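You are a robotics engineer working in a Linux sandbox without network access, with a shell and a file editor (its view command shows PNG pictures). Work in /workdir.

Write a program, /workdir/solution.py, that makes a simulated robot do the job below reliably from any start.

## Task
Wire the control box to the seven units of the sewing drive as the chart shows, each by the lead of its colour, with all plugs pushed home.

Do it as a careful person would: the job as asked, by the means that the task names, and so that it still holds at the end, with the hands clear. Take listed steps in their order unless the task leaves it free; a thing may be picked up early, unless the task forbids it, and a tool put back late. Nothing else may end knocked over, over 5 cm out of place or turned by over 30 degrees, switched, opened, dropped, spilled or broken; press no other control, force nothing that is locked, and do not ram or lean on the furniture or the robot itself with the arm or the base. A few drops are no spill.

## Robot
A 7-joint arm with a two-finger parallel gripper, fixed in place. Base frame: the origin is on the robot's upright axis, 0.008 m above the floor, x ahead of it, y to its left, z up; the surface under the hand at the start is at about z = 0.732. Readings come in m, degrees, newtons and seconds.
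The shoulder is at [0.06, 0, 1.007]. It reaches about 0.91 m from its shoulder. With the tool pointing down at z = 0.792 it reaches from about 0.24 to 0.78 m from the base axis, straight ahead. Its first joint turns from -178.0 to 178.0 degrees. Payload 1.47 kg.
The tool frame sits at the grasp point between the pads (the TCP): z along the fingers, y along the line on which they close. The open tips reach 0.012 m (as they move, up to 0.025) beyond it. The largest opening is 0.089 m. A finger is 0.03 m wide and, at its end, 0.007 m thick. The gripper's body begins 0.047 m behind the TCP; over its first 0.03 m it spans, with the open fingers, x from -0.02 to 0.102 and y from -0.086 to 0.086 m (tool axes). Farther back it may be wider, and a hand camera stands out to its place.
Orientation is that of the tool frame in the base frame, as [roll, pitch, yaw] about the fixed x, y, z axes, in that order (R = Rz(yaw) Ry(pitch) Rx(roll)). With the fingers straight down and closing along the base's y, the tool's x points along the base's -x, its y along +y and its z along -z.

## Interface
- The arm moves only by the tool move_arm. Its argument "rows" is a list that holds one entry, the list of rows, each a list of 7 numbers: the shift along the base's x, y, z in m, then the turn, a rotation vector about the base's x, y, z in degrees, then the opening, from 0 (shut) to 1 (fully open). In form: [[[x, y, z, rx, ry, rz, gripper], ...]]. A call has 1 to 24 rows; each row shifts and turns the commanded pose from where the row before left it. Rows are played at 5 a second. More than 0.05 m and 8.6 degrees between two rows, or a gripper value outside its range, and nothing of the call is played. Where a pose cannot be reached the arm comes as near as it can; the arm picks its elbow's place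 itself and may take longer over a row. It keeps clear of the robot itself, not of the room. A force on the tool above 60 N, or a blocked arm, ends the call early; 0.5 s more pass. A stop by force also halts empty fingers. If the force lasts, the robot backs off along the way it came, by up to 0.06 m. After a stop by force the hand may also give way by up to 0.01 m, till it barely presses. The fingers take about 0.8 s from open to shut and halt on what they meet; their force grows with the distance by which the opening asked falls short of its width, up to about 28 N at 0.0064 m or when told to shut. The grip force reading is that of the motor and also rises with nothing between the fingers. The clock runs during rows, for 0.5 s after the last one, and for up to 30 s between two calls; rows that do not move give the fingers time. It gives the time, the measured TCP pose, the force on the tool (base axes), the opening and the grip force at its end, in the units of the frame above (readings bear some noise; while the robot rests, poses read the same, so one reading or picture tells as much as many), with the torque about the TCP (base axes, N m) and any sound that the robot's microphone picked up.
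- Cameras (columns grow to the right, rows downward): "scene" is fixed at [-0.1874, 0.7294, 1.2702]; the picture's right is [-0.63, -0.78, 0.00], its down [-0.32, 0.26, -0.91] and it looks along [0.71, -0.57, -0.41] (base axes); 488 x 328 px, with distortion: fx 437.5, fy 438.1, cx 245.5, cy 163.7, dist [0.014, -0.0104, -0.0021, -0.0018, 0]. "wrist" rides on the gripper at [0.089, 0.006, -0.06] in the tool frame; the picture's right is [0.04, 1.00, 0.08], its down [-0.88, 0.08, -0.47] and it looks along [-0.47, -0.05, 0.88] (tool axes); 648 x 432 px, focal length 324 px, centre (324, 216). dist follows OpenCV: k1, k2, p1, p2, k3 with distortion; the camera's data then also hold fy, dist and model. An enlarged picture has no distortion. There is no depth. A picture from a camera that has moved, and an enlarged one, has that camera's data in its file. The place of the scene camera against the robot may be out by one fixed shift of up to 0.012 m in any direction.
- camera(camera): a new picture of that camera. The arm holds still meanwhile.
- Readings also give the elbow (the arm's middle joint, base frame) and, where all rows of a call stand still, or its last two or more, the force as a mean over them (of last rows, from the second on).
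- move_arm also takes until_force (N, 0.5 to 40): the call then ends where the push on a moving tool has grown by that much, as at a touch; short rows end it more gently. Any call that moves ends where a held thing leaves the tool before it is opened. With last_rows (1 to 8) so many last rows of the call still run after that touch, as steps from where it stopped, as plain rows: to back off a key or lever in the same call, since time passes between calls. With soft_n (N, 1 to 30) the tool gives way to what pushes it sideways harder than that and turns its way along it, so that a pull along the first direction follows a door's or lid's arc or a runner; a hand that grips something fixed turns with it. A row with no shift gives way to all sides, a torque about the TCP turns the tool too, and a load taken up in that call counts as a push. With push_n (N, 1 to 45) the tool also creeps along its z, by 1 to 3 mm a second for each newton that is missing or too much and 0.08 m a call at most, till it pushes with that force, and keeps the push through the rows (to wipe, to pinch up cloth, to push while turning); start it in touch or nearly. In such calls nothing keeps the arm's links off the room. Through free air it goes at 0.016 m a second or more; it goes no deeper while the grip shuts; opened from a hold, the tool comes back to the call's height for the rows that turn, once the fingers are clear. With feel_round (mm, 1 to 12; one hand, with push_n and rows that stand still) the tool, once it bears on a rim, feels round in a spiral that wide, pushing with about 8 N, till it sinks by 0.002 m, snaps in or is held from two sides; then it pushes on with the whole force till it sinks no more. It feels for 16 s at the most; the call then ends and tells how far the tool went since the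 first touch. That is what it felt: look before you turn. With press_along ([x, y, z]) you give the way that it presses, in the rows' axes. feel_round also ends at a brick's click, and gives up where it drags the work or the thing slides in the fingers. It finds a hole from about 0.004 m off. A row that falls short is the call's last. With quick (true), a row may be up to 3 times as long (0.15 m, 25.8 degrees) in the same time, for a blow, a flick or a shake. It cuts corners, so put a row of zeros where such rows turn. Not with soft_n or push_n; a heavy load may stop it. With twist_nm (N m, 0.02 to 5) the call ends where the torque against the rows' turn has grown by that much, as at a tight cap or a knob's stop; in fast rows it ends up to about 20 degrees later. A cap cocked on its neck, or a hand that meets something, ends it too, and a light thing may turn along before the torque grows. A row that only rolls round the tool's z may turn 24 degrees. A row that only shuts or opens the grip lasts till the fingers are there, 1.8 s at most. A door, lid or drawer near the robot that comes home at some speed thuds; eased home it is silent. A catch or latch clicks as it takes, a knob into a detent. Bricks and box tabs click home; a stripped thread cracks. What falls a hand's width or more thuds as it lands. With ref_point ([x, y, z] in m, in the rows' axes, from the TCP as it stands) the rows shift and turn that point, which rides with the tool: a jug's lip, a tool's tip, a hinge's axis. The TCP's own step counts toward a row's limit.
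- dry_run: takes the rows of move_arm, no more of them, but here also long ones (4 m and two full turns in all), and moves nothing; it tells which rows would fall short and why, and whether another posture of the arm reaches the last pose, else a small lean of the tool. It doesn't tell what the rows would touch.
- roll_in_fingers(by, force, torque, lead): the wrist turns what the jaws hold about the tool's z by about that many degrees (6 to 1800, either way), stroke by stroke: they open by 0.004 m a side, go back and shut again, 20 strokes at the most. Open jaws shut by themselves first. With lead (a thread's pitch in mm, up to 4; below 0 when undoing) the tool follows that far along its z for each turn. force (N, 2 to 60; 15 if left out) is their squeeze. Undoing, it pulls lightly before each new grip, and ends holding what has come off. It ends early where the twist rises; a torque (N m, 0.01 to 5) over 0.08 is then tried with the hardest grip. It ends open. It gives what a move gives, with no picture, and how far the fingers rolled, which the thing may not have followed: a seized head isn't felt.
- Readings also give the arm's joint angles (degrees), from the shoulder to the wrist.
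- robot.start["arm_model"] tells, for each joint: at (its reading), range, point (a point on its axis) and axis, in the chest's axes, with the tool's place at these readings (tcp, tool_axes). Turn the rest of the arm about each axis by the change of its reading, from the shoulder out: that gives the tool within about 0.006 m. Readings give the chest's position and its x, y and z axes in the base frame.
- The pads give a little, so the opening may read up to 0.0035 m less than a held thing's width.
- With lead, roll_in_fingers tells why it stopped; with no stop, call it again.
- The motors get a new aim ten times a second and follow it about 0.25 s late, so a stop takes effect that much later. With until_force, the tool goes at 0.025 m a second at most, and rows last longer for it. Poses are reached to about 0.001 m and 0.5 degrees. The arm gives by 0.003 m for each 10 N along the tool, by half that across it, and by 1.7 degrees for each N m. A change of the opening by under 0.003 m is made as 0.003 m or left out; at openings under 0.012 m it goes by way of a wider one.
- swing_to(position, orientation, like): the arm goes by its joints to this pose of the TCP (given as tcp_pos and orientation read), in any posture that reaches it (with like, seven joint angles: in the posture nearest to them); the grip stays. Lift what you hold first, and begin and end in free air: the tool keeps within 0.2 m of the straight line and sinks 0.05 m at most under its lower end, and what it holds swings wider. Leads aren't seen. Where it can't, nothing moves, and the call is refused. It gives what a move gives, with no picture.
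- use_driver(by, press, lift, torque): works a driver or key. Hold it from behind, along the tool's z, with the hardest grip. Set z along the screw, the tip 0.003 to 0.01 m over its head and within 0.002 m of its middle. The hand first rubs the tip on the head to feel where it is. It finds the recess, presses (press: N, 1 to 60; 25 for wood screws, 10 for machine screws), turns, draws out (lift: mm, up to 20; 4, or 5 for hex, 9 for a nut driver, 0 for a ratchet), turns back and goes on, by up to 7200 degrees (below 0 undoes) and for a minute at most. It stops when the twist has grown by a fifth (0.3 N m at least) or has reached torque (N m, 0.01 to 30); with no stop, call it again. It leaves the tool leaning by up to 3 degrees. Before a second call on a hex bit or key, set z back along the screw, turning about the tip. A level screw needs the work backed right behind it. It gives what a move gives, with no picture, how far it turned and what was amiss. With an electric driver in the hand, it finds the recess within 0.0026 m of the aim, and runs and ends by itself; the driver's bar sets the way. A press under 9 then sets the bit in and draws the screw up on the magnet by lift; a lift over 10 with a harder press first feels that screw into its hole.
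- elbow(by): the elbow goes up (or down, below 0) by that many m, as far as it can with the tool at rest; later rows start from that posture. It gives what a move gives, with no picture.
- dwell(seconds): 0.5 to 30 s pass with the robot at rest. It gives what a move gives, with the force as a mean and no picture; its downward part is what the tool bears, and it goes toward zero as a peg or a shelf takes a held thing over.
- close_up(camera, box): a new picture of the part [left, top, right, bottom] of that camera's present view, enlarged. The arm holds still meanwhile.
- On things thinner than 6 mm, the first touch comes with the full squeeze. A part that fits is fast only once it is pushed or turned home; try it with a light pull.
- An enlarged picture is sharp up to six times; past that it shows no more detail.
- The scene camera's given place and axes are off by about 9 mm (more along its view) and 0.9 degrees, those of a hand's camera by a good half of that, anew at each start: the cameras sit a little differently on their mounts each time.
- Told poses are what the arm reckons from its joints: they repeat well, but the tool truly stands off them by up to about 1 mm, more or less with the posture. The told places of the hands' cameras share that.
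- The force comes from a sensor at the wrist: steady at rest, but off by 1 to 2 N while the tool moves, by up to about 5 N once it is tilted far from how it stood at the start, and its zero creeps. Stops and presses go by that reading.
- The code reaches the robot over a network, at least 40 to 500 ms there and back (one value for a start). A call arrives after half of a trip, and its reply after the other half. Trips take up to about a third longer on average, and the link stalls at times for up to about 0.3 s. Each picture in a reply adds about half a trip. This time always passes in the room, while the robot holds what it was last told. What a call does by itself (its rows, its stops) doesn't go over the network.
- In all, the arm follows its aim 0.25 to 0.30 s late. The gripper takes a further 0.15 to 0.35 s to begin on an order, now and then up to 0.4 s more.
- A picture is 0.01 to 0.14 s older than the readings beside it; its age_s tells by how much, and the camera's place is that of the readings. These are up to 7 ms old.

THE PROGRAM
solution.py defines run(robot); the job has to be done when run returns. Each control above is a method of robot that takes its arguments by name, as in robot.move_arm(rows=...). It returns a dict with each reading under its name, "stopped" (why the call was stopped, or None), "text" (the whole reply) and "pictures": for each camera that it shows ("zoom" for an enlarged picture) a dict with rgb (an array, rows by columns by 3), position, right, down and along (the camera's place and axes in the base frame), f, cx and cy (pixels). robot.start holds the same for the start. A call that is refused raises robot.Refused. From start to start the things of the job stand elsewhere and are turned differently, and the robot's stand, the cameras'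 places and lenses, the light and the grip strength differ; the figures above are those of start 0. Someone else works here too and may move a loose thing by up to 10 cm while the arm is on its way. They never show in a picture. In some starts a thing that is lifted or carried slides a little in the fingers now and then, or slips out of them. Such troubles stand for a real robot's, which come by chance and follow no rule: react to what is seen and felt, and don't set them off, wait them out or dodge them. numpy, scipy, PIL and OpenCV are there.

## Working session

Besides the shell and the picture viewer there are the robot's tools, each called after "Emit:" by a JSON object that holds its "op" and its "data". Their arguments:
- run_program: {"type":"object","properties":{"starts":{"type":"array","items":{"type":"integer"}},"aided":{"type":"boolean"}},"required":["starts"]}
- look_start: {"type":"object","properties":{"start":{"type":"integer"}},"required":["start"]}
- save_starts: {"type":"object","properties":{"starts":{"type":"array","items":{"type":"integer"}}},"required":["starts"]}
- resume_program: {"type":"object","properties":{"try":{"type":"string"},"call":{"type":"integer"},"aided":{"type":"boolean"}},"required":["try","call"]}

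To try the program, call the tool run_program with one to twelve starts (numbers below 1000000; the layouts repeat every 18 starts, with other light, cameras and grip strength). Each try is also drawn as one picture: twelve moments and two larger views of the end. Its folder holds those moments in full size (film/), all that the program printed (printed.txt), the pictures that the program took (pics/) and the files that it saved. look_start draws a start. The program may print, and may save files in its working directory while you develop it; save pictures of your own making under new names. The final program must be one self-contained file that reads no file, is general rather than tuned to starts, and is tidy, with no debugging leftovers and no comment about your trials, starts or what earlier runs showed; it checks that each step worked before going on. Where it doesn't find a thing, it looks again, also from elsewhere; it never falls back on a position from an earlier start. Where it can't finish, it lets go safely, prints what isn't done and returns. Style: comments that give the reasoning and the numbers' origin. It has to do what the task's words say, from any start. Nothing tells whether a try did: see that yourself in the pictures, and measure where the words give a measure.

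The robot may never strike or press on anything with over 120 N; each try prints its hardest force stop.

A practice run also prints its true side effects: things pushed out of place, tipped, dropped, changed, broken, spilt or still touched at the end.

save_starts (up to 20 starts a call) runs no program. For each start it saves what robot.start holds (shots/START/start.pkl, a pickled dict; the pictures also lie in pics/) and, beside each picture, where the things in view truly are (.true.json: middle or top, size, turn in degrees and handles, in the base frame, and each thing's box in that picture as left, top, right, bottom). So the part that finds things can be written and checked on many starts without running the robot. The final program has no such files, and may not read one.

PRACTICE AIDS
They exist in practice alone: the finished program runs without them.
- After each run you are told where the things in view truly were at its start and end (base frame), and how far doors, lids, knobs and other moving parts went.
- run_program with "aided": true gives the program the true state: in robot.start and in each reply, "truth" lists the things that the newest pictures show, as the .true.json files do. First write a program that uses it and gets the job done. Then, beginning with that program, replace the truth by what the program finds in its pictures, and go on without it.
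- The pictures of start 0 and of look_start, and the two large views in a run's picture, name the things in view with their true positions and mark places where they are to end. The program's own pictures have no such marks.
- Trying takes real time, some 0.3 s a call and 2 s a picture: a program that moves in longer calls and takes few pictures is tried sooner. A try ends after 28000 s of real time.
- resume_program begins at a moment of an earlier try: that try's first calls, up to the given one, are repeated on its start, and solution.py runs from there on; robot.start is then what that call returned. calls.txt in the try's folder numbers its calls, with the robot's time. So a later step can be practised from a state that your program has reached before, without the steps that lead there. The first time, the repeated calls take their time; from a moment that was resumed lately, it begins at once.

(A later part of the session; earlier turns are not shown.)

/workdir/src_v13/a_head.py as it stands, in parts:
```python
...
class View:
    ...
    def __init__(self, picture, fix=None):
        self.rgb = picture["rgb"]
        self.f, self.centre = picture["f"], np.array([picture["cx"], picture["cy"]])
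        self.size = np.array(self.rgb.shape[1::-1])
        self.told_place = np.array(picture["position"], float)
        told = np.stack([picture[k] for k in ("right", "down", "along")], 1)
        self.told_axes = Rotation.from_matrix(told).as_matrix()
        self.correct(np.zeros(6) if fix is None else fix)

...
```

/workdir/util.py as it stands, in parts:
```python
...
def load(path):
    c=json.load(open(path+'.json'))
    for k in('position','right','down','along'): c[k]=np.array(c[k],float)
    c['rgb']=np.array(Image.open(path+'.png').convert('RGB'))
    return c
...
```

Emit:
{"op": "run_program", "data": {"starts": [128,129,130,134,135,140,141,143,154,163,222,223]}}

```text
start 128: the program ran to its end; ended at 1954 s after 939 calls; force stops 0; side effects: none; picture: runs/058_start128/film.png
truly, at the start (base frame, m): blue lead middle [0.51, 0.143, 0.751]; blue plug middle [0.478, 0.389, 0.754], turned 28.0 degrees; blue plug middle [0.51, -0.108, 0.754], turned 167.0 degrees; green lead middle [0.602, -0.072, 0.753]; green plug middle [0.657, 0.17, 0.754], turned -35.0 degrees; green plug middle [0.545, -0.312, 0.754], turned 143.0 degrees; yellow lead middle [0.427, 0.058, 0.751]; yellow plug middle [0.455, 0.313, 0.754], turned -10.0 degrees; yellow plug middle [0.364, -0.189, 0.754], turned 155.0 degrees; red lead middle [0.5, -0.112, 0.751]; red plug middle [0.476, 0.122, 0.754], turned 25.0 degrees; red plug middle [0.467, -0.344, 0.754], turned -145.0 degrees; white lead middle [0.38, 0.006, 0.751]; white plug middle [0.432, 0.251, 0.754], turned -4.0 degrees; white plug middle [0.343, -0.24, 0.754], turned -170.0 degrees; orange lead middle [0.58, 0.001, 0.751]
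truly, at the end (base frame, m): blue lead middle [0.56, 0.248, 0.767]; blue plug middle [0.686, 0.384, 0.791], turned -95.0 degrees; blue plug middle [0.662, 0.113, 0.791], turned -95.0 degrees; green lead middle [0.538, 0.124, 0.768]; green plug middle [0.669, 0.195, 0.791], turned 84.0 degrees; green plug middle [0.659, 0.079, 0.791], turned 86.0 degrees; yellow lead middle [0.542, 0.174, 0.772]; yellow plug middle [0.677, 0.279, 0.791], turned -95.0 degrees; yellow plug middle [0.656, 0.045, 0.791], turned -95.0 degrees; red lead middle [0.521, -0.117, 0.767]; red plug middle [0.651, 0.011, 0.791], turned -95.0 degrees; red plug middle [0.627, -0.253, 0.791], turned -95.0 degrees; white lead middle [0.527, -0.163, 0.77]; white plug middle [0.648, -0.023, 0.791], turned -95.0 degrees; white plug middle [0.62, -0.328, 0.791], turned -95.0 degrees; orange lead middle [0.53, -0.076, 0.764]

start 129: the program ran to its end; ended at 1533 s after 887 calls; force stops 0; side effects: none; picture: runs/058_start129/film.png
truly, at the start (base frame, m): blue lead middle [0.423, 0.168, 0.742]; blue plug middle [0.416, 0.414, 0.745], turned -28.0 degrees; blue plug middle [0.412, -0.082, 0.745], turned 168.0 degrees; green lead middle [0.589, 0.022, 0.742]; green plug middle [0.595, 0.28, 0.745], turned -2.0 degrees; green plug middle [0.581, -0.236, 0.745], turned 178.0 degrees; yellow lead middle [0.387, 0.228, 0.742]; yellow plug middle [0.391, 0.47, 0.745], turned -34.0 degrees; yellow plug middle [0.375, -0.022, 0.745], turned 173.0 degrees; red lead middle [0.549, 0.132, 0.742]; red plug middle [0.598, 0.356, 0.745], turned -47.0 degrees; red plug middle [0.578, -0.116, 0.745], turned 179.0 degrees; white lead middle [0.347, 0.108, 0.742]; white plug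 middle [0.347, 0.355, 0.745], turned 22.0 degrees; white plug middle [0.337, -0.142, 0.745], turned -167.0 degrees; orange lead middle [0.522, 0.326, 0.742]
truly, at the end (base frame, m): blue lead middle [0.491, 0.397, 0.758]; blue plug middle [0.612, 0.533, 0.782], turned -91.0 degrees; blue plug middle [0.609, 0.262, 0.782], turned -91.0 degrees; green lead middle [0.517, 0.212, 0.761]; green plug middle [0.61, 0.343, 0.782], turned -90.0 degrees; green plug middle [0.609, 0.227, 0.782], turned -89.0 degrees; yellow lead middle [0.485, 0.311, 0.759]; yellow plug middle [0.611, 0.428, 0.782], turned -91.0 degrees; yellow plug middle [0.609, 0.193, 0.783], turned -91.0 degrees; red lead middle [0.51, 0.071, 0.762]; red plug middle [0.606, 0.158, 0.782], turned -93.0 degrees; red plug middle [0.603, -0.106, 0.782], turned 86.0 degrees; white lead middle [0.494, -0.031, 0.76]; white plug middle [0.606, 0.123, 0.783], turned -90.0 degrees; white plug middle [0.603, -0.182, 0.782], turned -91.0 degrees; orange lead middle [0.513, 0.093, 0.761]

start 130: the program ran to its end; ended at 1786 s after 1013 calls; force stops 0; side effects: none; picture: runs/058_start130/film.png
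truly, at the start (base frame, m): blue lead middle [0.316, 0.451, 0.743]; blue plug middle [0.125, 0.61, 0.746], turned 73.0 degrees; blue plug middle [0.444, 0.237, 0.746], turned -159.0 degrees; green lead middle [0.428, 0.407, 0.743]; green plug middle [0.265, 0.608, 0.746], turned 39.0 degrees; green plug middle [0.587, 0.203, 0.746], turned -142.0 degrees; yellow lead middle [0.208, 0.32, 0.745]; yellow plug middle [0.04, 0.488, 0.746], turned 79.0 degrees; yellow plug middle [0.348, 0.129, 0.746], turned -103.0 degrees; red lead middle [0.33, 0.396, 0.744]; red plug middle [0.119, 0.539, 0.746], turned 58.0 degrees; red plug middle [0.501, 0.213, 0.746], turned -149.0 degrees; white lead middle [0.277, 0.158, 0.742]; white plug middle [0.131, 0.343, 0.746], turned 65.0 degrees; white plug middle [0.43, -0.008, 0.746], turned -105.0 degrees; orange lead middle [0.371, 0.328, 0.745]
truly, at the end (base frame, m): blue lead middle [0.228, 0.521, 0.759]; blue plug middle [0.24, 0.698, 0.784], turned -51.0 degrees; blue plug middle [0.406, 0.486, 0.785], turned -52.0 degrees; green lead middle [0.365, 0.448, 0.758]; green plug middle [0.358, 0.549, 0.784], turned -52.0 degrees; green plug middle [0.428, 0.458, 0.785], turned -52.0 degrees; yellow lead middle [0.274, 0.454, 0.761]; yellow plug middle [0.305, 0.616, 0.784], turned -52.0 degrees; yellow plug middle [0.45, 0.431, 0.784], turned -52.0 degrees; red lead middle [0.467, 0.26, 0.766]; red plug middle [0.47, 0.402, 0.784], turned -53.0 degrees; red plug middle [0.633, 0.193, 0.784], turned -51.0 degrees; white lead middle [0.499, 0.187, 0.762]; white plug middle [0.492, 0.374, 0.785], turned -52.0 degrees; white plug middle [0.68, 0.134, 0.784], turned -52.0 degrees; orange lead middle [0.429, 0.265, 0.76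]

start 134: the program ran to its end; ended at 1460 s after 896 calls; force stops 0; side effects: none; picture: runs/058_start134/film.png
truly, at the start (base frame, m): blue lead middle [0.234, 0.48, 0.747]; blue plug middle [0.104, 0.659, 0.748], turned 74.0 degrees; blue plug middle [0.341, 0.285, 0.748], turned -136.0 degrees; green lead middle [0.313, 0.515, 0.746]; green plug middle [0.153, 0.69, 0.748], turned 88.0 degrees; green plug middle [0.475, 0.334, 0.748], turned -114.0 degrees; yellow lead middle [0.149, 0.365, 0.746]; yellow plug middle [-0.041, 0.538, 0.748], turned 46.0 degrees; yellow plug middle [0.331, 0.184, 0.748], turned -132.0 degrees; red lead middle [0.435, 0.421, 0.745]; red plug middle [0.259, 0.606, 0.748], turned 43.0 degrees; red plug middle [0.607, 0.232, 0.748], turned -137.0 degrees; white lead middle [0.242, 0.275, 0.745]; white plug middle [0.057, 0.427, 0.748], turned 27.0 degrees; white plug middle [0.419, 0.114, 0.748], turned -155.0 degrees; orange lead middle [0.297, 0.454, 0.745]
truly, at the end (base frame, m): blue lead middle [0.142, 0.584, 0.76]; blue plug middle [0.103, 0.764, 0.784], turned -40.0 degrees; blue plug middle [0.311, 0.586, 0.784], turned -41.0 degrees; green lead middle [0.249, 0.484, 0.758]; green plug middle [0.248, 0.641, 0.784], turned 140.0 degrees; green plug middle [0.337, 0.564, 0.784], turned 140.0 degrees; yellow lead middle [0.19, 0.526, 0.762]; yellow plug middle [0.183, 0.696, 0.784], turned -41.0 degrees; yellow plug middle [0.362, 0.542, 0.784], turned -40.0 degrees; red lead middle [0.399, 0.383, 0.761]; red plug middle [0.387, 0.519, 0.784], turned -41.0 degrees; red plug middle [0.588, 0.346, 0.784], turned -38.0 degrees; white lead middle [0.458, 0.313, 0.763]; white plug middle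 [0.412, 0.497, 0.784], turned -41.0 degrees; white plug middle [0.645, 0.297, 0.784], turned -41.0 degrees; orange lead middle [0.386, 0.362, 0.76]

start 135: the program ran to its end; ended at 1589 s after 1004 calls; force stops 0; side effects: none; picture: runs/058_start135/film.png
truly, at the start (base frame, m): blue lead middle [0.426, 0.114, 0.746]; blue plug middle [0.409, 0.358, 0.75], turned 13.0 degrees; blue plug middle [0.426, -0.123, 0.749], turned -143.0 degrees; green lead middle [0.484, -0.014, 0.748]; green plug middle [0.563, 0.21, 0.749], turned -54.0 degrees; green plug middle [0.455, -0.267, 0.749], turned 167.0 degrees; yellow lead middle [0.373, 0.174, 0.746]; yellow plug middle [0.386, 0.432, 0.749], turned -4.0 degrees; yellow plug middle [0.384, -0.083, 0.749], turned -170.0 degrees; red lead middle [0.509, 0.083, 0.746]; red plug middle [0.511, 0.335, 0.749], turned -9.0 degrees; red plug middle [0.568, -0.154, 0.749], turned 180.0 degrees; white lead middle [0.338, 0.097, 0.746]; white plug middle [0.327, 0.353, 0.749], turned 2.0 degrees; white plug middle [0.348, -0.159, 0.749], turned -175.0 degrees; orange lead middle [0.478, 0.146, 0.746]
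truly, at the end (base frame, m): blue lead middle [0.486, 0.314, 0.762]; blue plug middle [0.606, 0.428, 0.787], turned -93.0 degrees; blue plug middle [0.591, 0.159, 0.787], turned -93.0 degrees; green lead middle [0.49, 0.126, 0.766]; green plug middle [0.596, 0.238, 0.787], turned -93.0 degrees; green plug middle [0.589, 0.124, 0.787], turned -93.0 degrees; yellow lead middle [0.47, 0.215, 0.763]; yellow plug middle [0.601, 0.323, 0.787], turned -93.0 degrees; yellow plug middle [0.587, 0.089, 0.787], turned -93.0 degrees; red lead middle [0.479, -0.064, 0.759]; red plug middle [0.583, 0.054, 0.787], turned -95.0 degrees; red plug middle [0.568, -0.211, 0.787], turned -93.0 degrees; white lead middle [0.462, -0.126, 0.764]; white plug middle [0.581, 0.019, 0.787], turned -94.0 degrees; white plug middle [0.564, -0.285, 0.787], turned -94.0 degrees; orange lead middle [0.486, -0.017, 0.767]

start 140: the program ran to its end; ended at 1524 s after 984 calls; force stops 0; side effects: none; picture: runs/058_start140/film.png
truly, at the start (base frame, m): blue lead middle [0.268, 0.339, 0.741]; blue plug middle [0.044, 0.461, 0.745], turned 56.0 degrees; blue plug middle [0.465, 0.182, 0.745], turned -139.0 degrees; green lead middle [0.512, 0.346, 0.741]; green plug middle [0.316, 0.505, 0.745], turned 64.0 degrees; green plug middle [0.682, 0.155, 0.745], turned -146.0 degrees; yellow lead middle [0.206, 0.299, 0.742]; yellow plug middle [0.004, 0.46, 0.744], turned 54.0 degrees; yellow plug middle [0.411, 0.143, 0.744], turned -123.0 degrees; red lead middle [0.542, 0.265, 0.742]; red plug middle [0.349, 0.422, 0.745], turned 65.0 degrees; red plug middle [0.707, 0.081, 0.744], turned -160.0 degrees; white lead middle [0.231, 0.201, 0.741]; white plug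 middle [0.071, 0.382, 0.745], turned 3.0 degrees; white plug middle [0.419, 0.032, 0.745], turned -135.0 degrees; orange lead middle [0.325, 0.433, 0.741]
truly, at the end (base frame, m): blue lead middle [0.207, 0.478, 0.759]; blue plug middle [0.194, 0.655, 0.782], turned -44.0 degrees; blue plug middle [0.39, 0.467, 0.782], turned -44.0 degrees; green lead middle [0.332, 0.369, 0.759]; green plug middle [0.331, 0.523, 0.782], turned -44.0 degrees; green plug middle [0.415, 0.443, 0.782], turned -43.0 degrees; yellow lead middle [0.271, 0.409, 0.759]; yellow plug middle [0.27, 0.582, 0.782], turned -44.0 degrees; yellow plug middle [0.44, 0.419, 0.782], turned -44.0 degrees; red lead middle [0.484, 0.225, 0.754]; red plug middle [0.463, 0.394, 0.782], turned -44.0 degrees; red plug middle [0.654, 0.21, 0.782], turned -43.0 degrees; white lead middle [0.525, 0.18, 0.761]; white plug middle [0.488, 0.37, 0.782], turned -44.0 degrees; white plug middle [0.708, 0.158, 0.782], turned -44.0 degrees; orange lead middle [0.457, 0.226, 0.755]

start 141: the program ran to its end; ended at 1702 s after 896 calls; force stops 0; side effects: none; picture: runs/058_start141/film.png
truly, at the start (base frame, m): blue lead middle [0.38, 0.238, 0.749]; blue plug middle [0.365, 0.495, 0.752], turned 3.0 degrees; blue plug middle [0.39, -0.018, 0.752], turned -178.0 degrees; green lead middle [0.449, 0.135, 0.749]; green plug middle [0.399, 0.387, 0.752], turned 11.0 degrees; green plug middle [0.497, -0.118, 0.752], turned -168.0 degrees; yellow lead middle [0.321, 0.159, 0.75]; yellow plug middle [0.317, 0.414, 0.752], turned -6.0 degrees; yellow plug middle [0.319, -0.095, 0.752], turned 174.0 degrees; red lead middle [0.432, 0.079, 0.75]; red plug middle [0.463, 0.333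, 0.752], turned -5.0 degrees; red plug middle [0.399, -0.174, 0.752], turned 172.0 degrees; white lead middle [0.333, 0.07, 0.751]; white plug middle [0.35, 0.323, 0.752], turned 7.0 degrees; white plug middle [0.28, -0.178, 0.752], turned 163.0 degrees; orange lead middle [0.529, 0.214, 0.749]
truly, at the end (base frame, m): blue lead middle [0.449, 0.384, 0.762]; blue plug middle [0.537, 0.491, 0.789], turned -88.0 degrees; blue plug middle [0.546, 0.217, 0.789], turned -88.0 degrees; green lead middle [0.431, 0.227, 0.761]; green plug middle [0.543, 0.301, 0.789], turned -88.0 degrees; green plug middle [0.547, 0.183, 0.789], turned -88.0 degrees; yellow lead middle [0.423, 0.271, 0.766]; yellow plug middle [0.54, 0.386, 0.789], turned -88.0 degrees; yellow plug middle [0.548, 0.15, 0.789], turned -88.0 degrees; red lead middle [0.434, -0.016, 0.768]; red plug middle [0.547, 0.116, 0.788], turned 92.0 degrees; red plug middle [0.556, -0.149, 0.788], turned 91.0 degrees; white lead middle [0.444, -0.074, 0.768]; white plug middle [0.549, 0.082, 0.789], turned -88.0 degrees; white plug middle [0.559, -0.224, 0.789], turned -89.0 degrees; orange lead middle [0.43, 0.022, 0.765]

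start 143: the program ran to its end; ended at 1354 s after 907 calls; force stops 0; side effects: none; picture: runs/058_start143/film.png
truly, at the start (base frame, m): blue lead middle [0.393, -0.186, 0.735]; blue plug middle [0.57, 0.0, 0.738], turned -45.0 degrees; blue plug middle [0.203, -0.359, 0.738], turned 126.0 degrees; green lead middle [0.437, -0.288, 0.736]; green plug middle [0.631, -0.14, 0.738], turned -68.0 degrees; green plug middle [0.315, -0.502, 0.738], turned 127.0 degrees; yellow lead middle [0.337, -0.152, 0.735]; yellow plug middle [0.497, 0.049, 0.738], turned -38.0 degrees; yellow plug middle [0.151, -0.327, 0.738], turned 131.0 degrees; red lead middle [0.301, -0.329, 0.735]; red plug middle [0.467, -0.134, 0.738], turned -41.0 degrees; red plug middle [0.133, -0.523, 0.738], turned 139.0 degrees; white lead middle [0.258, -0.198, 0.736]; white plug middle [0.391, 0.016, 0.738], turned -34.0 degrees; white plug middle [0.099, -0.393, 0.738], turned 124.0 degrees; orange lead middle [0.512, -0.165, 0.735]
truly, at the end (base frame, m): blue lead middle [0.557, -0.044, 0.751]; blue plug middle [0.735, -0.013, 0.775], turned -129.0 degrees; blue plug middle [0.564, -0.224, 0.775], turned -129.0 degrees; green lead middle [0.465, -0.158, 0.751]; green plug middle [0.616, -0.161, 0.775], turned -129.0 degrees; green plug middle [0.543, -0.251, 0.775], turned -129.0 degrees; yellow lead middle [0.497, -0.189, 0.765]; yellow plug middle [0.669, -0.095, 0.775], turned -128.0 degrees; yellow plug middle [0.521, -0.278, 0.775], turned -128.0 degrees; red lead middle [0.326, -0.331, 0.749]; red plug middle [0.498, -0.304, 0.775], turned -129.0 degrees; red plug middle [0.331, -0.51, 0.775], turned -129.0 degrees; white lead middle [0.301,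 -0.377, 0.751]; white plug middle [0.476, -0.331, 0.775], turned -129.0 degrees; white plug middle [0.284, -0.568, 0.775], turned -130.0 degrees; orange lead middle [0.353, -0.305, 0.747]

start 154: the program ran to its end; ended at 1430 s after 907 calls; force stops 0; side effects: none; picture: runs/058_start154/film.png
truly, at the start (base frame, m): blue lead middle [0.324, 0.506, 0.747]; blue plug middle [0.122, 0.645, 0.747], turned 36.0 degrees; blue plug middle [0.51, 0.365, 0.747], turned -164.0 degrees; green lead middle [0.535, 0.362, 0.745]; green plug middle [0.384, 0.572, 0.748], turned 30.0 degrees; green plug middle [0.696, 0.159, 0.747], turned -141.0 degrees; yellow lead middle [0.273, 0.354, 0.744]; yellow plug middle [0.074, 0.52, 0.747], turned 46.0 degrees; yellow plug middle [0.454, 0.173, 0.747], turned -152.0 degrees; red lead middle [0.448, 0.363, 0.745]; red plug middle [0.303, 0.574, 0.747], turned 37.0 degrees; red plug middle [0.595, 0.154, 0.747], turned -144.0 degrees; white lead middle [0.346, 0.235, 0.744]; white plug middle [0.145, 0.384, 0.747], turned 47.0 degrees; white plug middle [0.51, 0.051, 0.747], turned -152.0 degrees; orange lead middle [0.475, 0.418, 0.745]
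truly, at the end (base frame, m): blue lead middle [0.257, 0.541, 0.762]; blue plug middle [0.247, 0.725, 0.786], turned -48.0 degrees; blue plug middle [0.427, 0.525, 0.786], turned -47.0 degrees; green lead middle [0.313, 0.466, 0.76]; green plug middle [0.375, 0.584, 0.786], turned 133.0 degrees; green plug middle [0.451, 0.499, 0.786], turned 126.0 degrees; yellow lead middle [0.31, 0.47, 0.765]; yellow plug middle [0.318, 0.647, 0.786], turned -48.0 degrees; yellow plug middle [0.475, 0.473, 0.786], turned -48.0 degrees; red lead middle [0.5, 0.267, 0.759]; red plug middle [0.497, 0.445, 0.786], turned -48.0 degrees; red plug middle [0.675, 0.248, 0.786], turned -48.0 degrees; white lead middle [0.55, 0.226, 0.769]; white plug middle [0.521, 0.419, 0.786], turned -48.0 degrees; white plug middle [0.725, 0.192, 0.786], turned -48.0 degrees; orange lead middle [0.498, 0.257, 0.764]

start 163: the program ran to its end; ended at 2017 s after 1052 calls; force stops 0; side effects: none; picture: runs/058_start163/film.png
truly, at the start (base frame, m): blue lead middle [0.412, 0.347, 0.742]; blue plug middle [0.486, 0.587, 0.744], turned -33.0 degrees; blue plug middle [0.427, 0.105, 0.744], turned -152.0 degrees; green lead middle [0.554, 0.266, 0.741]; green plug middle [0.584, 0.512, 0.744], turned 14.0 degrees; green plug middle [0.515, 0.019, 0.744], turned -173.0 degrees; yellow lead middle [0.353, 0.338, 0.742]; yellow plug middle [0.33, 0.583, 0.744], turned 38.0 degrees; yellow plug middle [0.308, 0.087, 0.745], turned 163.0 degrees; red lead middle [0.518, 0.177, 0.742]; red plug middle [0.579, 0.405, 0.744], turned -35.0 degrees; red plug middle [0.531, -0.064, 0.744], turned 154.0 degrees; white lead middle [0.33, 0.233, 0.741]; white plug middle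 [0.328, 0.488, 0.744], turned 0.0 degrees; white plug middle [0.329, -0.022, 0.744], turned -180.0 degrees; orange lead middle [0.43, 0.265, 0.743]
truly, at the end (base frame, m): blue lead middle [0.503, 0.52, 0.763]; blue plug middle [0.632, 0.632, 0.781], turned -96.0 degrees; blue plug middle [0.601, 0.36, 0.781], turned -97.0 degrees; green lead middle [0.484, 0.354, 0.758]; green plug middle [0.611, 0.443, 0.781], turned -97.0 degrees; green plug middle [0.598, 0.326, 0.781], turned -96.0 degrees; yellow lead middle [0.485, 0.427, 0.759]; yellow plug middle [0.621, 0.528, 0.781], turned -96.0 degrees; yellow plug middle [0.594, 0.293, 0.781], turned -97.0 degrees; red lead middle [0.469, 0.162, 0.755]; red plug middle [0.588, 0.26, 0.781], turned -98.0 degrees; red plug middle [0.558, -0.003, 0.781], turned -99.0 degrees; white lead middle [0.458, 0.09, 0.76]; white plug middle [0.585, 0.226, 0.781], turned -96.0 degrees; white plug middle [0.55, -0.078, 0.781], turned -98.0 degrees; orange lead middle [0.452, 0.129, 0.757]

start 222: the program ran to its end; ended at 1575 s after 978 calls; force stops 0; side effects: none; picture: runs/058_start222/film.png
truly, at the start (base frame, m): blue lead middle [0.406, 0.38, 0.743]; blue plug middle [0.299, 0.61, 0.746], turned 25.0 degrees; blue plug middle [0.58, 0.212, 0.746], turned -105.0 degrees; green lead middle [0.486, 0.4, 0.743]; green plug middle [0.352, 0.602, 0.746], turned 14.0 degrees; green plug middle [0.621, 0.202, 0.746], turned -175.0 degrees; yellow lead middle [0.291, 0.377, 0.745]; yellow plug middle [0.131, 0.579, 0.746], turned 45.0 degrees; yellow plug middle [0.434, 0.165, 0.747], turned -152.0 degrees; red lead middle [0.398, 0.305, 0.744]; red plug middle [0.242, 0.487, 0.746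], turned -2.0 degrees; red plug middle [0.612, 0.175, 0.746], turned -110.0 degrees; white lead middle [0.451, 0.19, 0.745]; white plug middle [0.238, 0.324, 0.746], turned 53.0 degrees; white plug middle [0.671, 0.09, 0.746], turned -90.0 degrees; orange lead middle [0.374, 0.411, 0.746]
truly, at the end (base frame, m): blue lead middle [0.338, 0.506, 0.758]; blue plug middle [0.306, 0.7, 0.783], turned -50.0 degrees; blue plug middle [0.478, 0.487, 0.783], turned -51.0 degrees; green lead middle [0.357, 0.429, 0.758]; green plug middle [0.425, 0.553, 0.782], turned -51.0 degrees; green plug middle [0.5, 0.461, 0.782], turned -51.0 degrees; yellow lead middle [0.347, 0.453, 0.762]; yellow plug middle [0.372, 0.619, 0.783], turned -51.0 degrees; yellow plug middle [0.521, 0.435, 0.783], turned -51.0 degrees; red lead middle [0.539, 0.229, 0.759]; red plug middle [0.54, 0.408, 0.782], turned -52.0 degrees; red plug middle [0.707, 0.201, 0.782], turned -50.0 degrees; white lead middle [0.575, 0.194, 0.759]; white plug middle [0.561, 0.382, 0.783], turned -51.0 degrees; white plug middle [0.754, 0.144, 0.782], turned -52.0 degrees; orange lead middle [0.563, 0.207, 0.768]

start 223: the program ran to its end; ended at 1194 s after 764 calls; force stops 0; side effects: none; picture: runs/058_start223/film.png
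truly, at the start (base frame, m): blue lead middle [0.496, 0.2, 0.741]; blue plug middle [0.5, 0.451, 0.745], turned -15.0 degrees; blue plug middle [0.491, -0.049, 0.744], turned -167.0 degrees; green lead middle [0.581, 0.18, 0.741]; green plug middle [0.538, 0.435, 0.744], turned 9.0 degrees; green plug middle [0.62, -0.075, 0.744], turned -171.0 degrees; yellow lead middle [0.392, 0.236, 0.741]; yellow plug middle [0.358, 0.472, 0.744], turned -23.0 degrees; yellow plug middle [0.406, -0.012, 0.744], turned 163.0 degrees; red lead middle [0.535, 0.078, 0.741]; red plug middle [0.566, 0.331, 0.744], turned 2.0 degrees; red plug middle [0.498, -0.175, 0.744], turned 172.0 degrees; white lead middle [0.301, 0.068, 0.732]; white plug middle [0.347, 0.276, 0.746], turned -72.0 degrees; white plug middle [0.379, -0.165, 0.744], turned -159.0 degrees; orange lead middle [0.516, 0.31, 0.742]
truly, at the end (base frame, m): blue lead middle [0.482, 0.417, 0.757]; blue plug middle [0.592, 0.556, 0.782], turned -87.0 degrees; blue plug middle [0.608, 0.286, 0.782], turned -87.0 degrees; green lead middle [0.566, 0.249, 0.758]; green plug middle [0.604, 0.366, 0.782], turned -86.0 degrees; green plug middle [0.611, 0.251, 0.782], turned -87.0 degrees; yellow lead middle [0.484, 0.323, 0.758]; yellow plug middle [0.599, 0.451, 0.782], turned -87.0 degrees; yellow plug middle [0.613, 0.216, 0.782], turned -86.0 degrees; red lead middle [0.51, 0.053, 0.758]; red plug middle [0.613, 0.181, 0.782], turned -87.0 degrees; red plug middle [0.629, -0.083, 0.782], turned -81.0 degrees; white lead middle [0.515, -0.023, 0.761]; white plug middle [0.615, 0.147, 0.782], turned -86.0 degrees; white plug middle [0.634, -0.158, 0.782], turned -87.0 degrees; orange lead middle [0.507, 0.1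, 0.76]
```

```bash
cd /workdir; for d in runs/058_start*; do echo "$d: [$(cat $d/printed.txt)] $(ls $d | tr '\n' ' ')"; done; cat ports.py; cat ev.py; ls runs/058_start128/pics | tail -12; ls runs/058_start128/film
```

```text
runs/058_start128: [] calls.txt film film.png pics printed.txt solution.py 
runs/058_start129: [] calls.txt film film.png pics printed.txt solution.py 
runs/058_start130: [] calls.txt film film.png pics printed.txt solution.py 
runs/058_start134: [] calls.txt film film.png pics printed.txt solution.py 
runs/058_start135: [] calls.txt film film.png pics printed.txt solution.py 
runs/058_start140: [] calls.txt film film.png pics printed.txt solution.py 
runs/058_start141: [] calls.txt film film.png pics printed.txt solution.py 
runs/058_start143: [] calls.txt film film.png pics printed.txt solution.py 
runs/058_start154: [] calls.txt film film.png pics printed.txt solution.py 
runs/058_start163: [] calls.txt film film.png pics printed.txt solution.py 
runs/058_start222: [] calls.txt film film.png pics printed.txt solution.py 
runs/058_start223: [] calls.txt film film.png pics printed.txt solution.py 
exec(open('dev.py').read())
# ports.py RUN t... : the box's ports enlarged, from the middle overview
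r=sys.argv[1];ims=[]
for t in sys.argv[2:]:
    f=min(glob.glob(f'runs/{r}/stock*.pkl'),key=lambda f:abs(int(f[-10:-4])-float(t)))
    views,bench,pal,S=undump(f)
    L,O=np.meshgrid(np.arange(.125,-.125,-.00035),np.arange(-.02,.07,.00035))
    im=views[1].sample(bench.at(L,O,0*L+bench.socket_height)).copy()
    cv2.putText(im,f[-10:-4],(5,15),0,.5,(255,255,255));ims.append(im)
grid(ims,2)
import sys,glob,re,collections
for run in sorted(glob.glob('/workdir/runs/'+sys.argv[1]+'*'),key=lambda r:int(r.split('start')[-1])):
    T=open(run+'/log.txt').read().splitlines()
    L=[l for l in T if not l.startswith('    ')]
    c=collections.Counter()
    for l in L:
        for k in ('=====','by body','by cord','REAR','CARRY HIGH','CARRY FAILED','SNAG','HELD FAST','plug in','TURN','UNSEATED','HOP','LOST'):
            if l.startswith(k): c[k]+=1
        if re.match(r'close \w+ \[\]',l): c['blind']+=1
        if l.startswith('RESULT') and l.endswith('False'): c['nosnap']+=1
        if l.startswith('plan') and ' True ' in l: c['edge']+=1
    hard=[l for l in T if 'stopped' in l and 'changed b' not in l and l.startswith('    ')]
    print(run.split('/')[-1],dict(c),'hard',len(hard) or '')
949_wrist.json
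949_wrist.png
951_wrist.json
951_wrist.png
955_wrist.json
955_wrist.png
959_zoom.json
959_zoom.png
968_zoom.json
968_zoom.png
998_wrist.json
998_wrist.png
00_0s.png
01_48s.png
02_106s.png
03_178s.png
04_280s.png
05_443s.png
06_717s.png
07_886s.png
08_1094s.png
09_1348s.png
10_1662s.png
11_1954s.png
```

View /workdir/runs/058_start223/film.png

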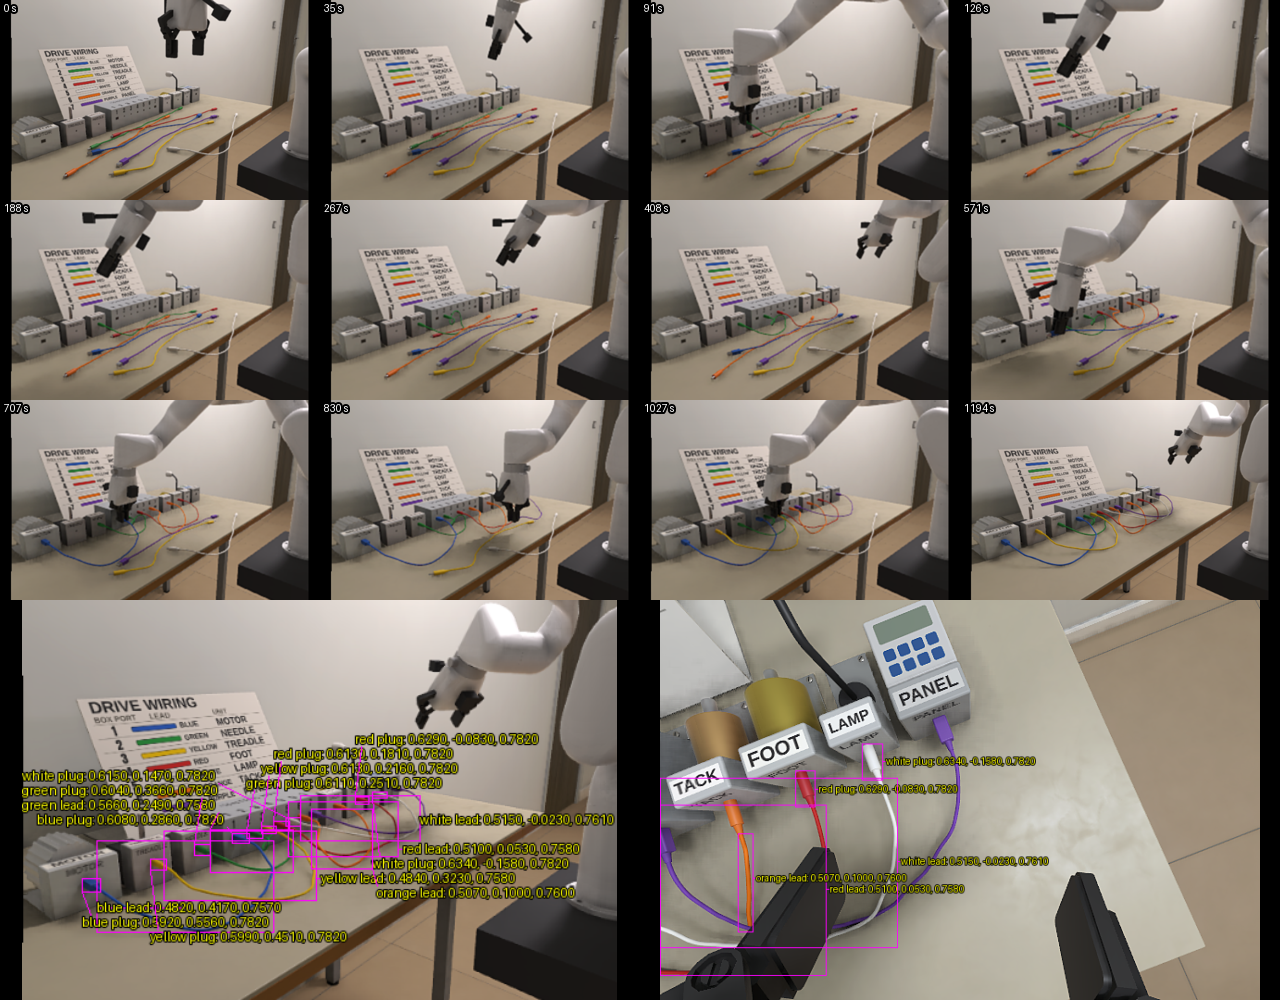

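```bash
cd /workdir; cmp solution.py final_v13.py && cmp solution.py runs/058_start128/solution.py && echo same; cat > lastp.py <<'E'
import sys,glob,os,cv2,numpy as np
run=sys.argv[1]
ds=sorted(glob.glob(f'runs/{run}_start*'))
for k in range(0,len(ds),4):
    rows=[]
    for d in ds[k:k+4]:
        fs=sorted(glob.glob(d+'/pics/*_wrist.png'),key=lambda f:int(os.path.basename(f).split('_')[0]))
        print(d,[os.path.basename(f) for f in fs[-5:]])
        ims=[cv2.imread(f) for f in fs[-3:]]
        r=np.hstack(ims)[:330]
        cv2.putText(r,d.split('start')[-1],(5,25),0,.9,(0,0,255),2)
        rows.append(r)
    cv2.imwrite(f'v/last_{run}_{k//4}.png',np.vstack(rows))
E
python3 lastp.py 058; tail -12 runs/058_start128/calls.txt | cut -c1-160
```

```text
same
runs/058_start128 ['955_wrist.png', '998_wrist.png', '1001_wrist.png', '1003_wrist.png', '1007_wrist.png']
runs/058_start129 ['897_wrist.png', '901_wrist.png', '944_wrist.png', '946_wrist.png', '948_wrist.png']
runs/058_start130 ['1004_wrist.png', '1073_wrist.png', '1075_wrist.png', '1077_wrist.png', '1080_wrist.png']
runs/058_start134 ['903_wrist.png', '907_wrist.png', '951_wrist.png', '955_wrist.png', '957_wrist.png']
runs/058_start135 ['988_wrist.png', '1061_wrist.png', '1063_wrist.png', '1065_wrist.png', '1067_wrist.png']
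runs/058_start140 ['995_wrist.png', '1040_wrist.png', '1042_wrist.png', '1044_wrist.png', '1046_wrist.png']
runs/058_start141 ['914_wrist.png', '955_wrist.png', '957_wrist.png', '959_wrist.png', '961_wrist.png']
runs/058_start143 ['912_wrist.png', '959_wrist.png', '961_wrist.png', '963_wrist.png', '968_wrist.png']
runs/058_start154 ['959_wrist.png', '961_wrist.png', '963_wrist.png', '965_wrist.png', '967_wrist.png']
runs/058_start163 ['1111_wrist.png', '1113_wrist.png', '1115_wrist.png', '1117_wrist.png', '1119_wrist.png']
runs/058_start222 ['1031_wrist.png', '1033_wrist.png', '1037_wrist.png', '1039_wrist.png', '1041_wrist.png']
runs/058_start223 ['775_wrist.png', '815_wrist.png', '817_wrist.png', '821_wrist.png', '823_wrist.png']
928 1931.8 s move_arm
929 1933.5 s move_arm
930 1936.6 s move_arm
931 1937.2 s camera
932 1940.3 s move_arm
933 1940.9 s camera
934 1944.1 s move_arm
935 1944.6 s camera
936 1950.3 s move_arm
937 1952.3 s swing_to
938 1953.5 s move_arm
939 1954.0 s camera
```

```bash
cd /workdir; cat runs/058_start128/pics/1007_wrist.json; echo; cat > lastp.py <<'E'
import sys,glob,os,cv2,json,numpy as np
# row of sockets from the true blue (MOTOR) and white (LAMP) plugs
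T={128:([.686,.384,.791],[.62,-.328]),129:([.612,.533,.782],[.603,-.182]),130:([.24,.698,.784],[.68,.134]),134:([.103,.764,.784],[.645,.297]),
135:([.606,.428,.787],[.564,-.285]),140:([.194,.655,.782],[.708,.158]),141:([.537,.491,.789],[.559,-.224]),143:([.735,-.013,.775],[.284,-.568]),
154:([.247,.725,.786],[.725,.192]),163:([.632,.632,.781],[.55,-.078]),222:([.306,.7,.783],[.754,.144]),223:([.592,.556,.782],[.634,-.158])}
rows=[]
for s,(a,b) in T.items():
    d=f'runs/058_start{s}';a=np.array(a);u=np.array([*b,a[2]])-a;u/=np.linalg.norm(u);o=np.array([u[1],-u[0],0])
    L,O=np.meshgrid(np.arange(-.04,.83,.0005),np.arange(-.06,.06,.0005));P=a+L[...,None]*u+O[...,None]*o
    fs=sorted(glob.glob(d+'/pics/*_wrist.png'),key=lambda f:int(os.path.basename(f).split('_')[0]))
    n=[int(os.path.basename(f).split('_')[0]) for f in fs];k=len(n)-1
    while n[k]-n[k-1]<8:k-=1
    best=np.full(L.shape,9.);out=np.zeros((*L.shape,3),np.uint8)
    for f in fs[k:k+3]:
        j=json.load(open(f[:-3]+'json'));A=np.stack([j[x] for x in('right','down','along')],1);c=np.array(j['position'])
        q=(P-c)@A;px=(np.array([j['cx'],j['cy']])+j['f']*q[...,:2]/q[...,2:]-.5).astype(np.float32)
        im=cv2.remap(cv2.imread(f),px[...,0],px[...,1],cv2.INTER_CUBIC)
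        cost=np.linalg.norm(q[...,:2]/q[...,2:],axis=-1);cost=np.broadcast_to(cost[120],cost.shape)
        m=cost<best;out[m]=im[m];best[m]=cost[m]
    cv2.putText(out,str(s),(5,230),0,.9,(0,0,255),2);rows.append(out)
for k in range(3):cv2.imwrite(f'v/last{k}.png',np.vstack(rows[4*k:4*k+4]))
E
python3 lastp.py
```

```text
{"position": [0.5305, -0.3656, 1.0774], "right": [-0.5691, -0.8216, 0.0331], "down": [-0.8213, 0.566, -0.0727], "along": [0.0411, -0.0686, -0.9968], "f": 319.0, "cx": 324.0, "cy": 216.0, "age_s": 0.035}
```

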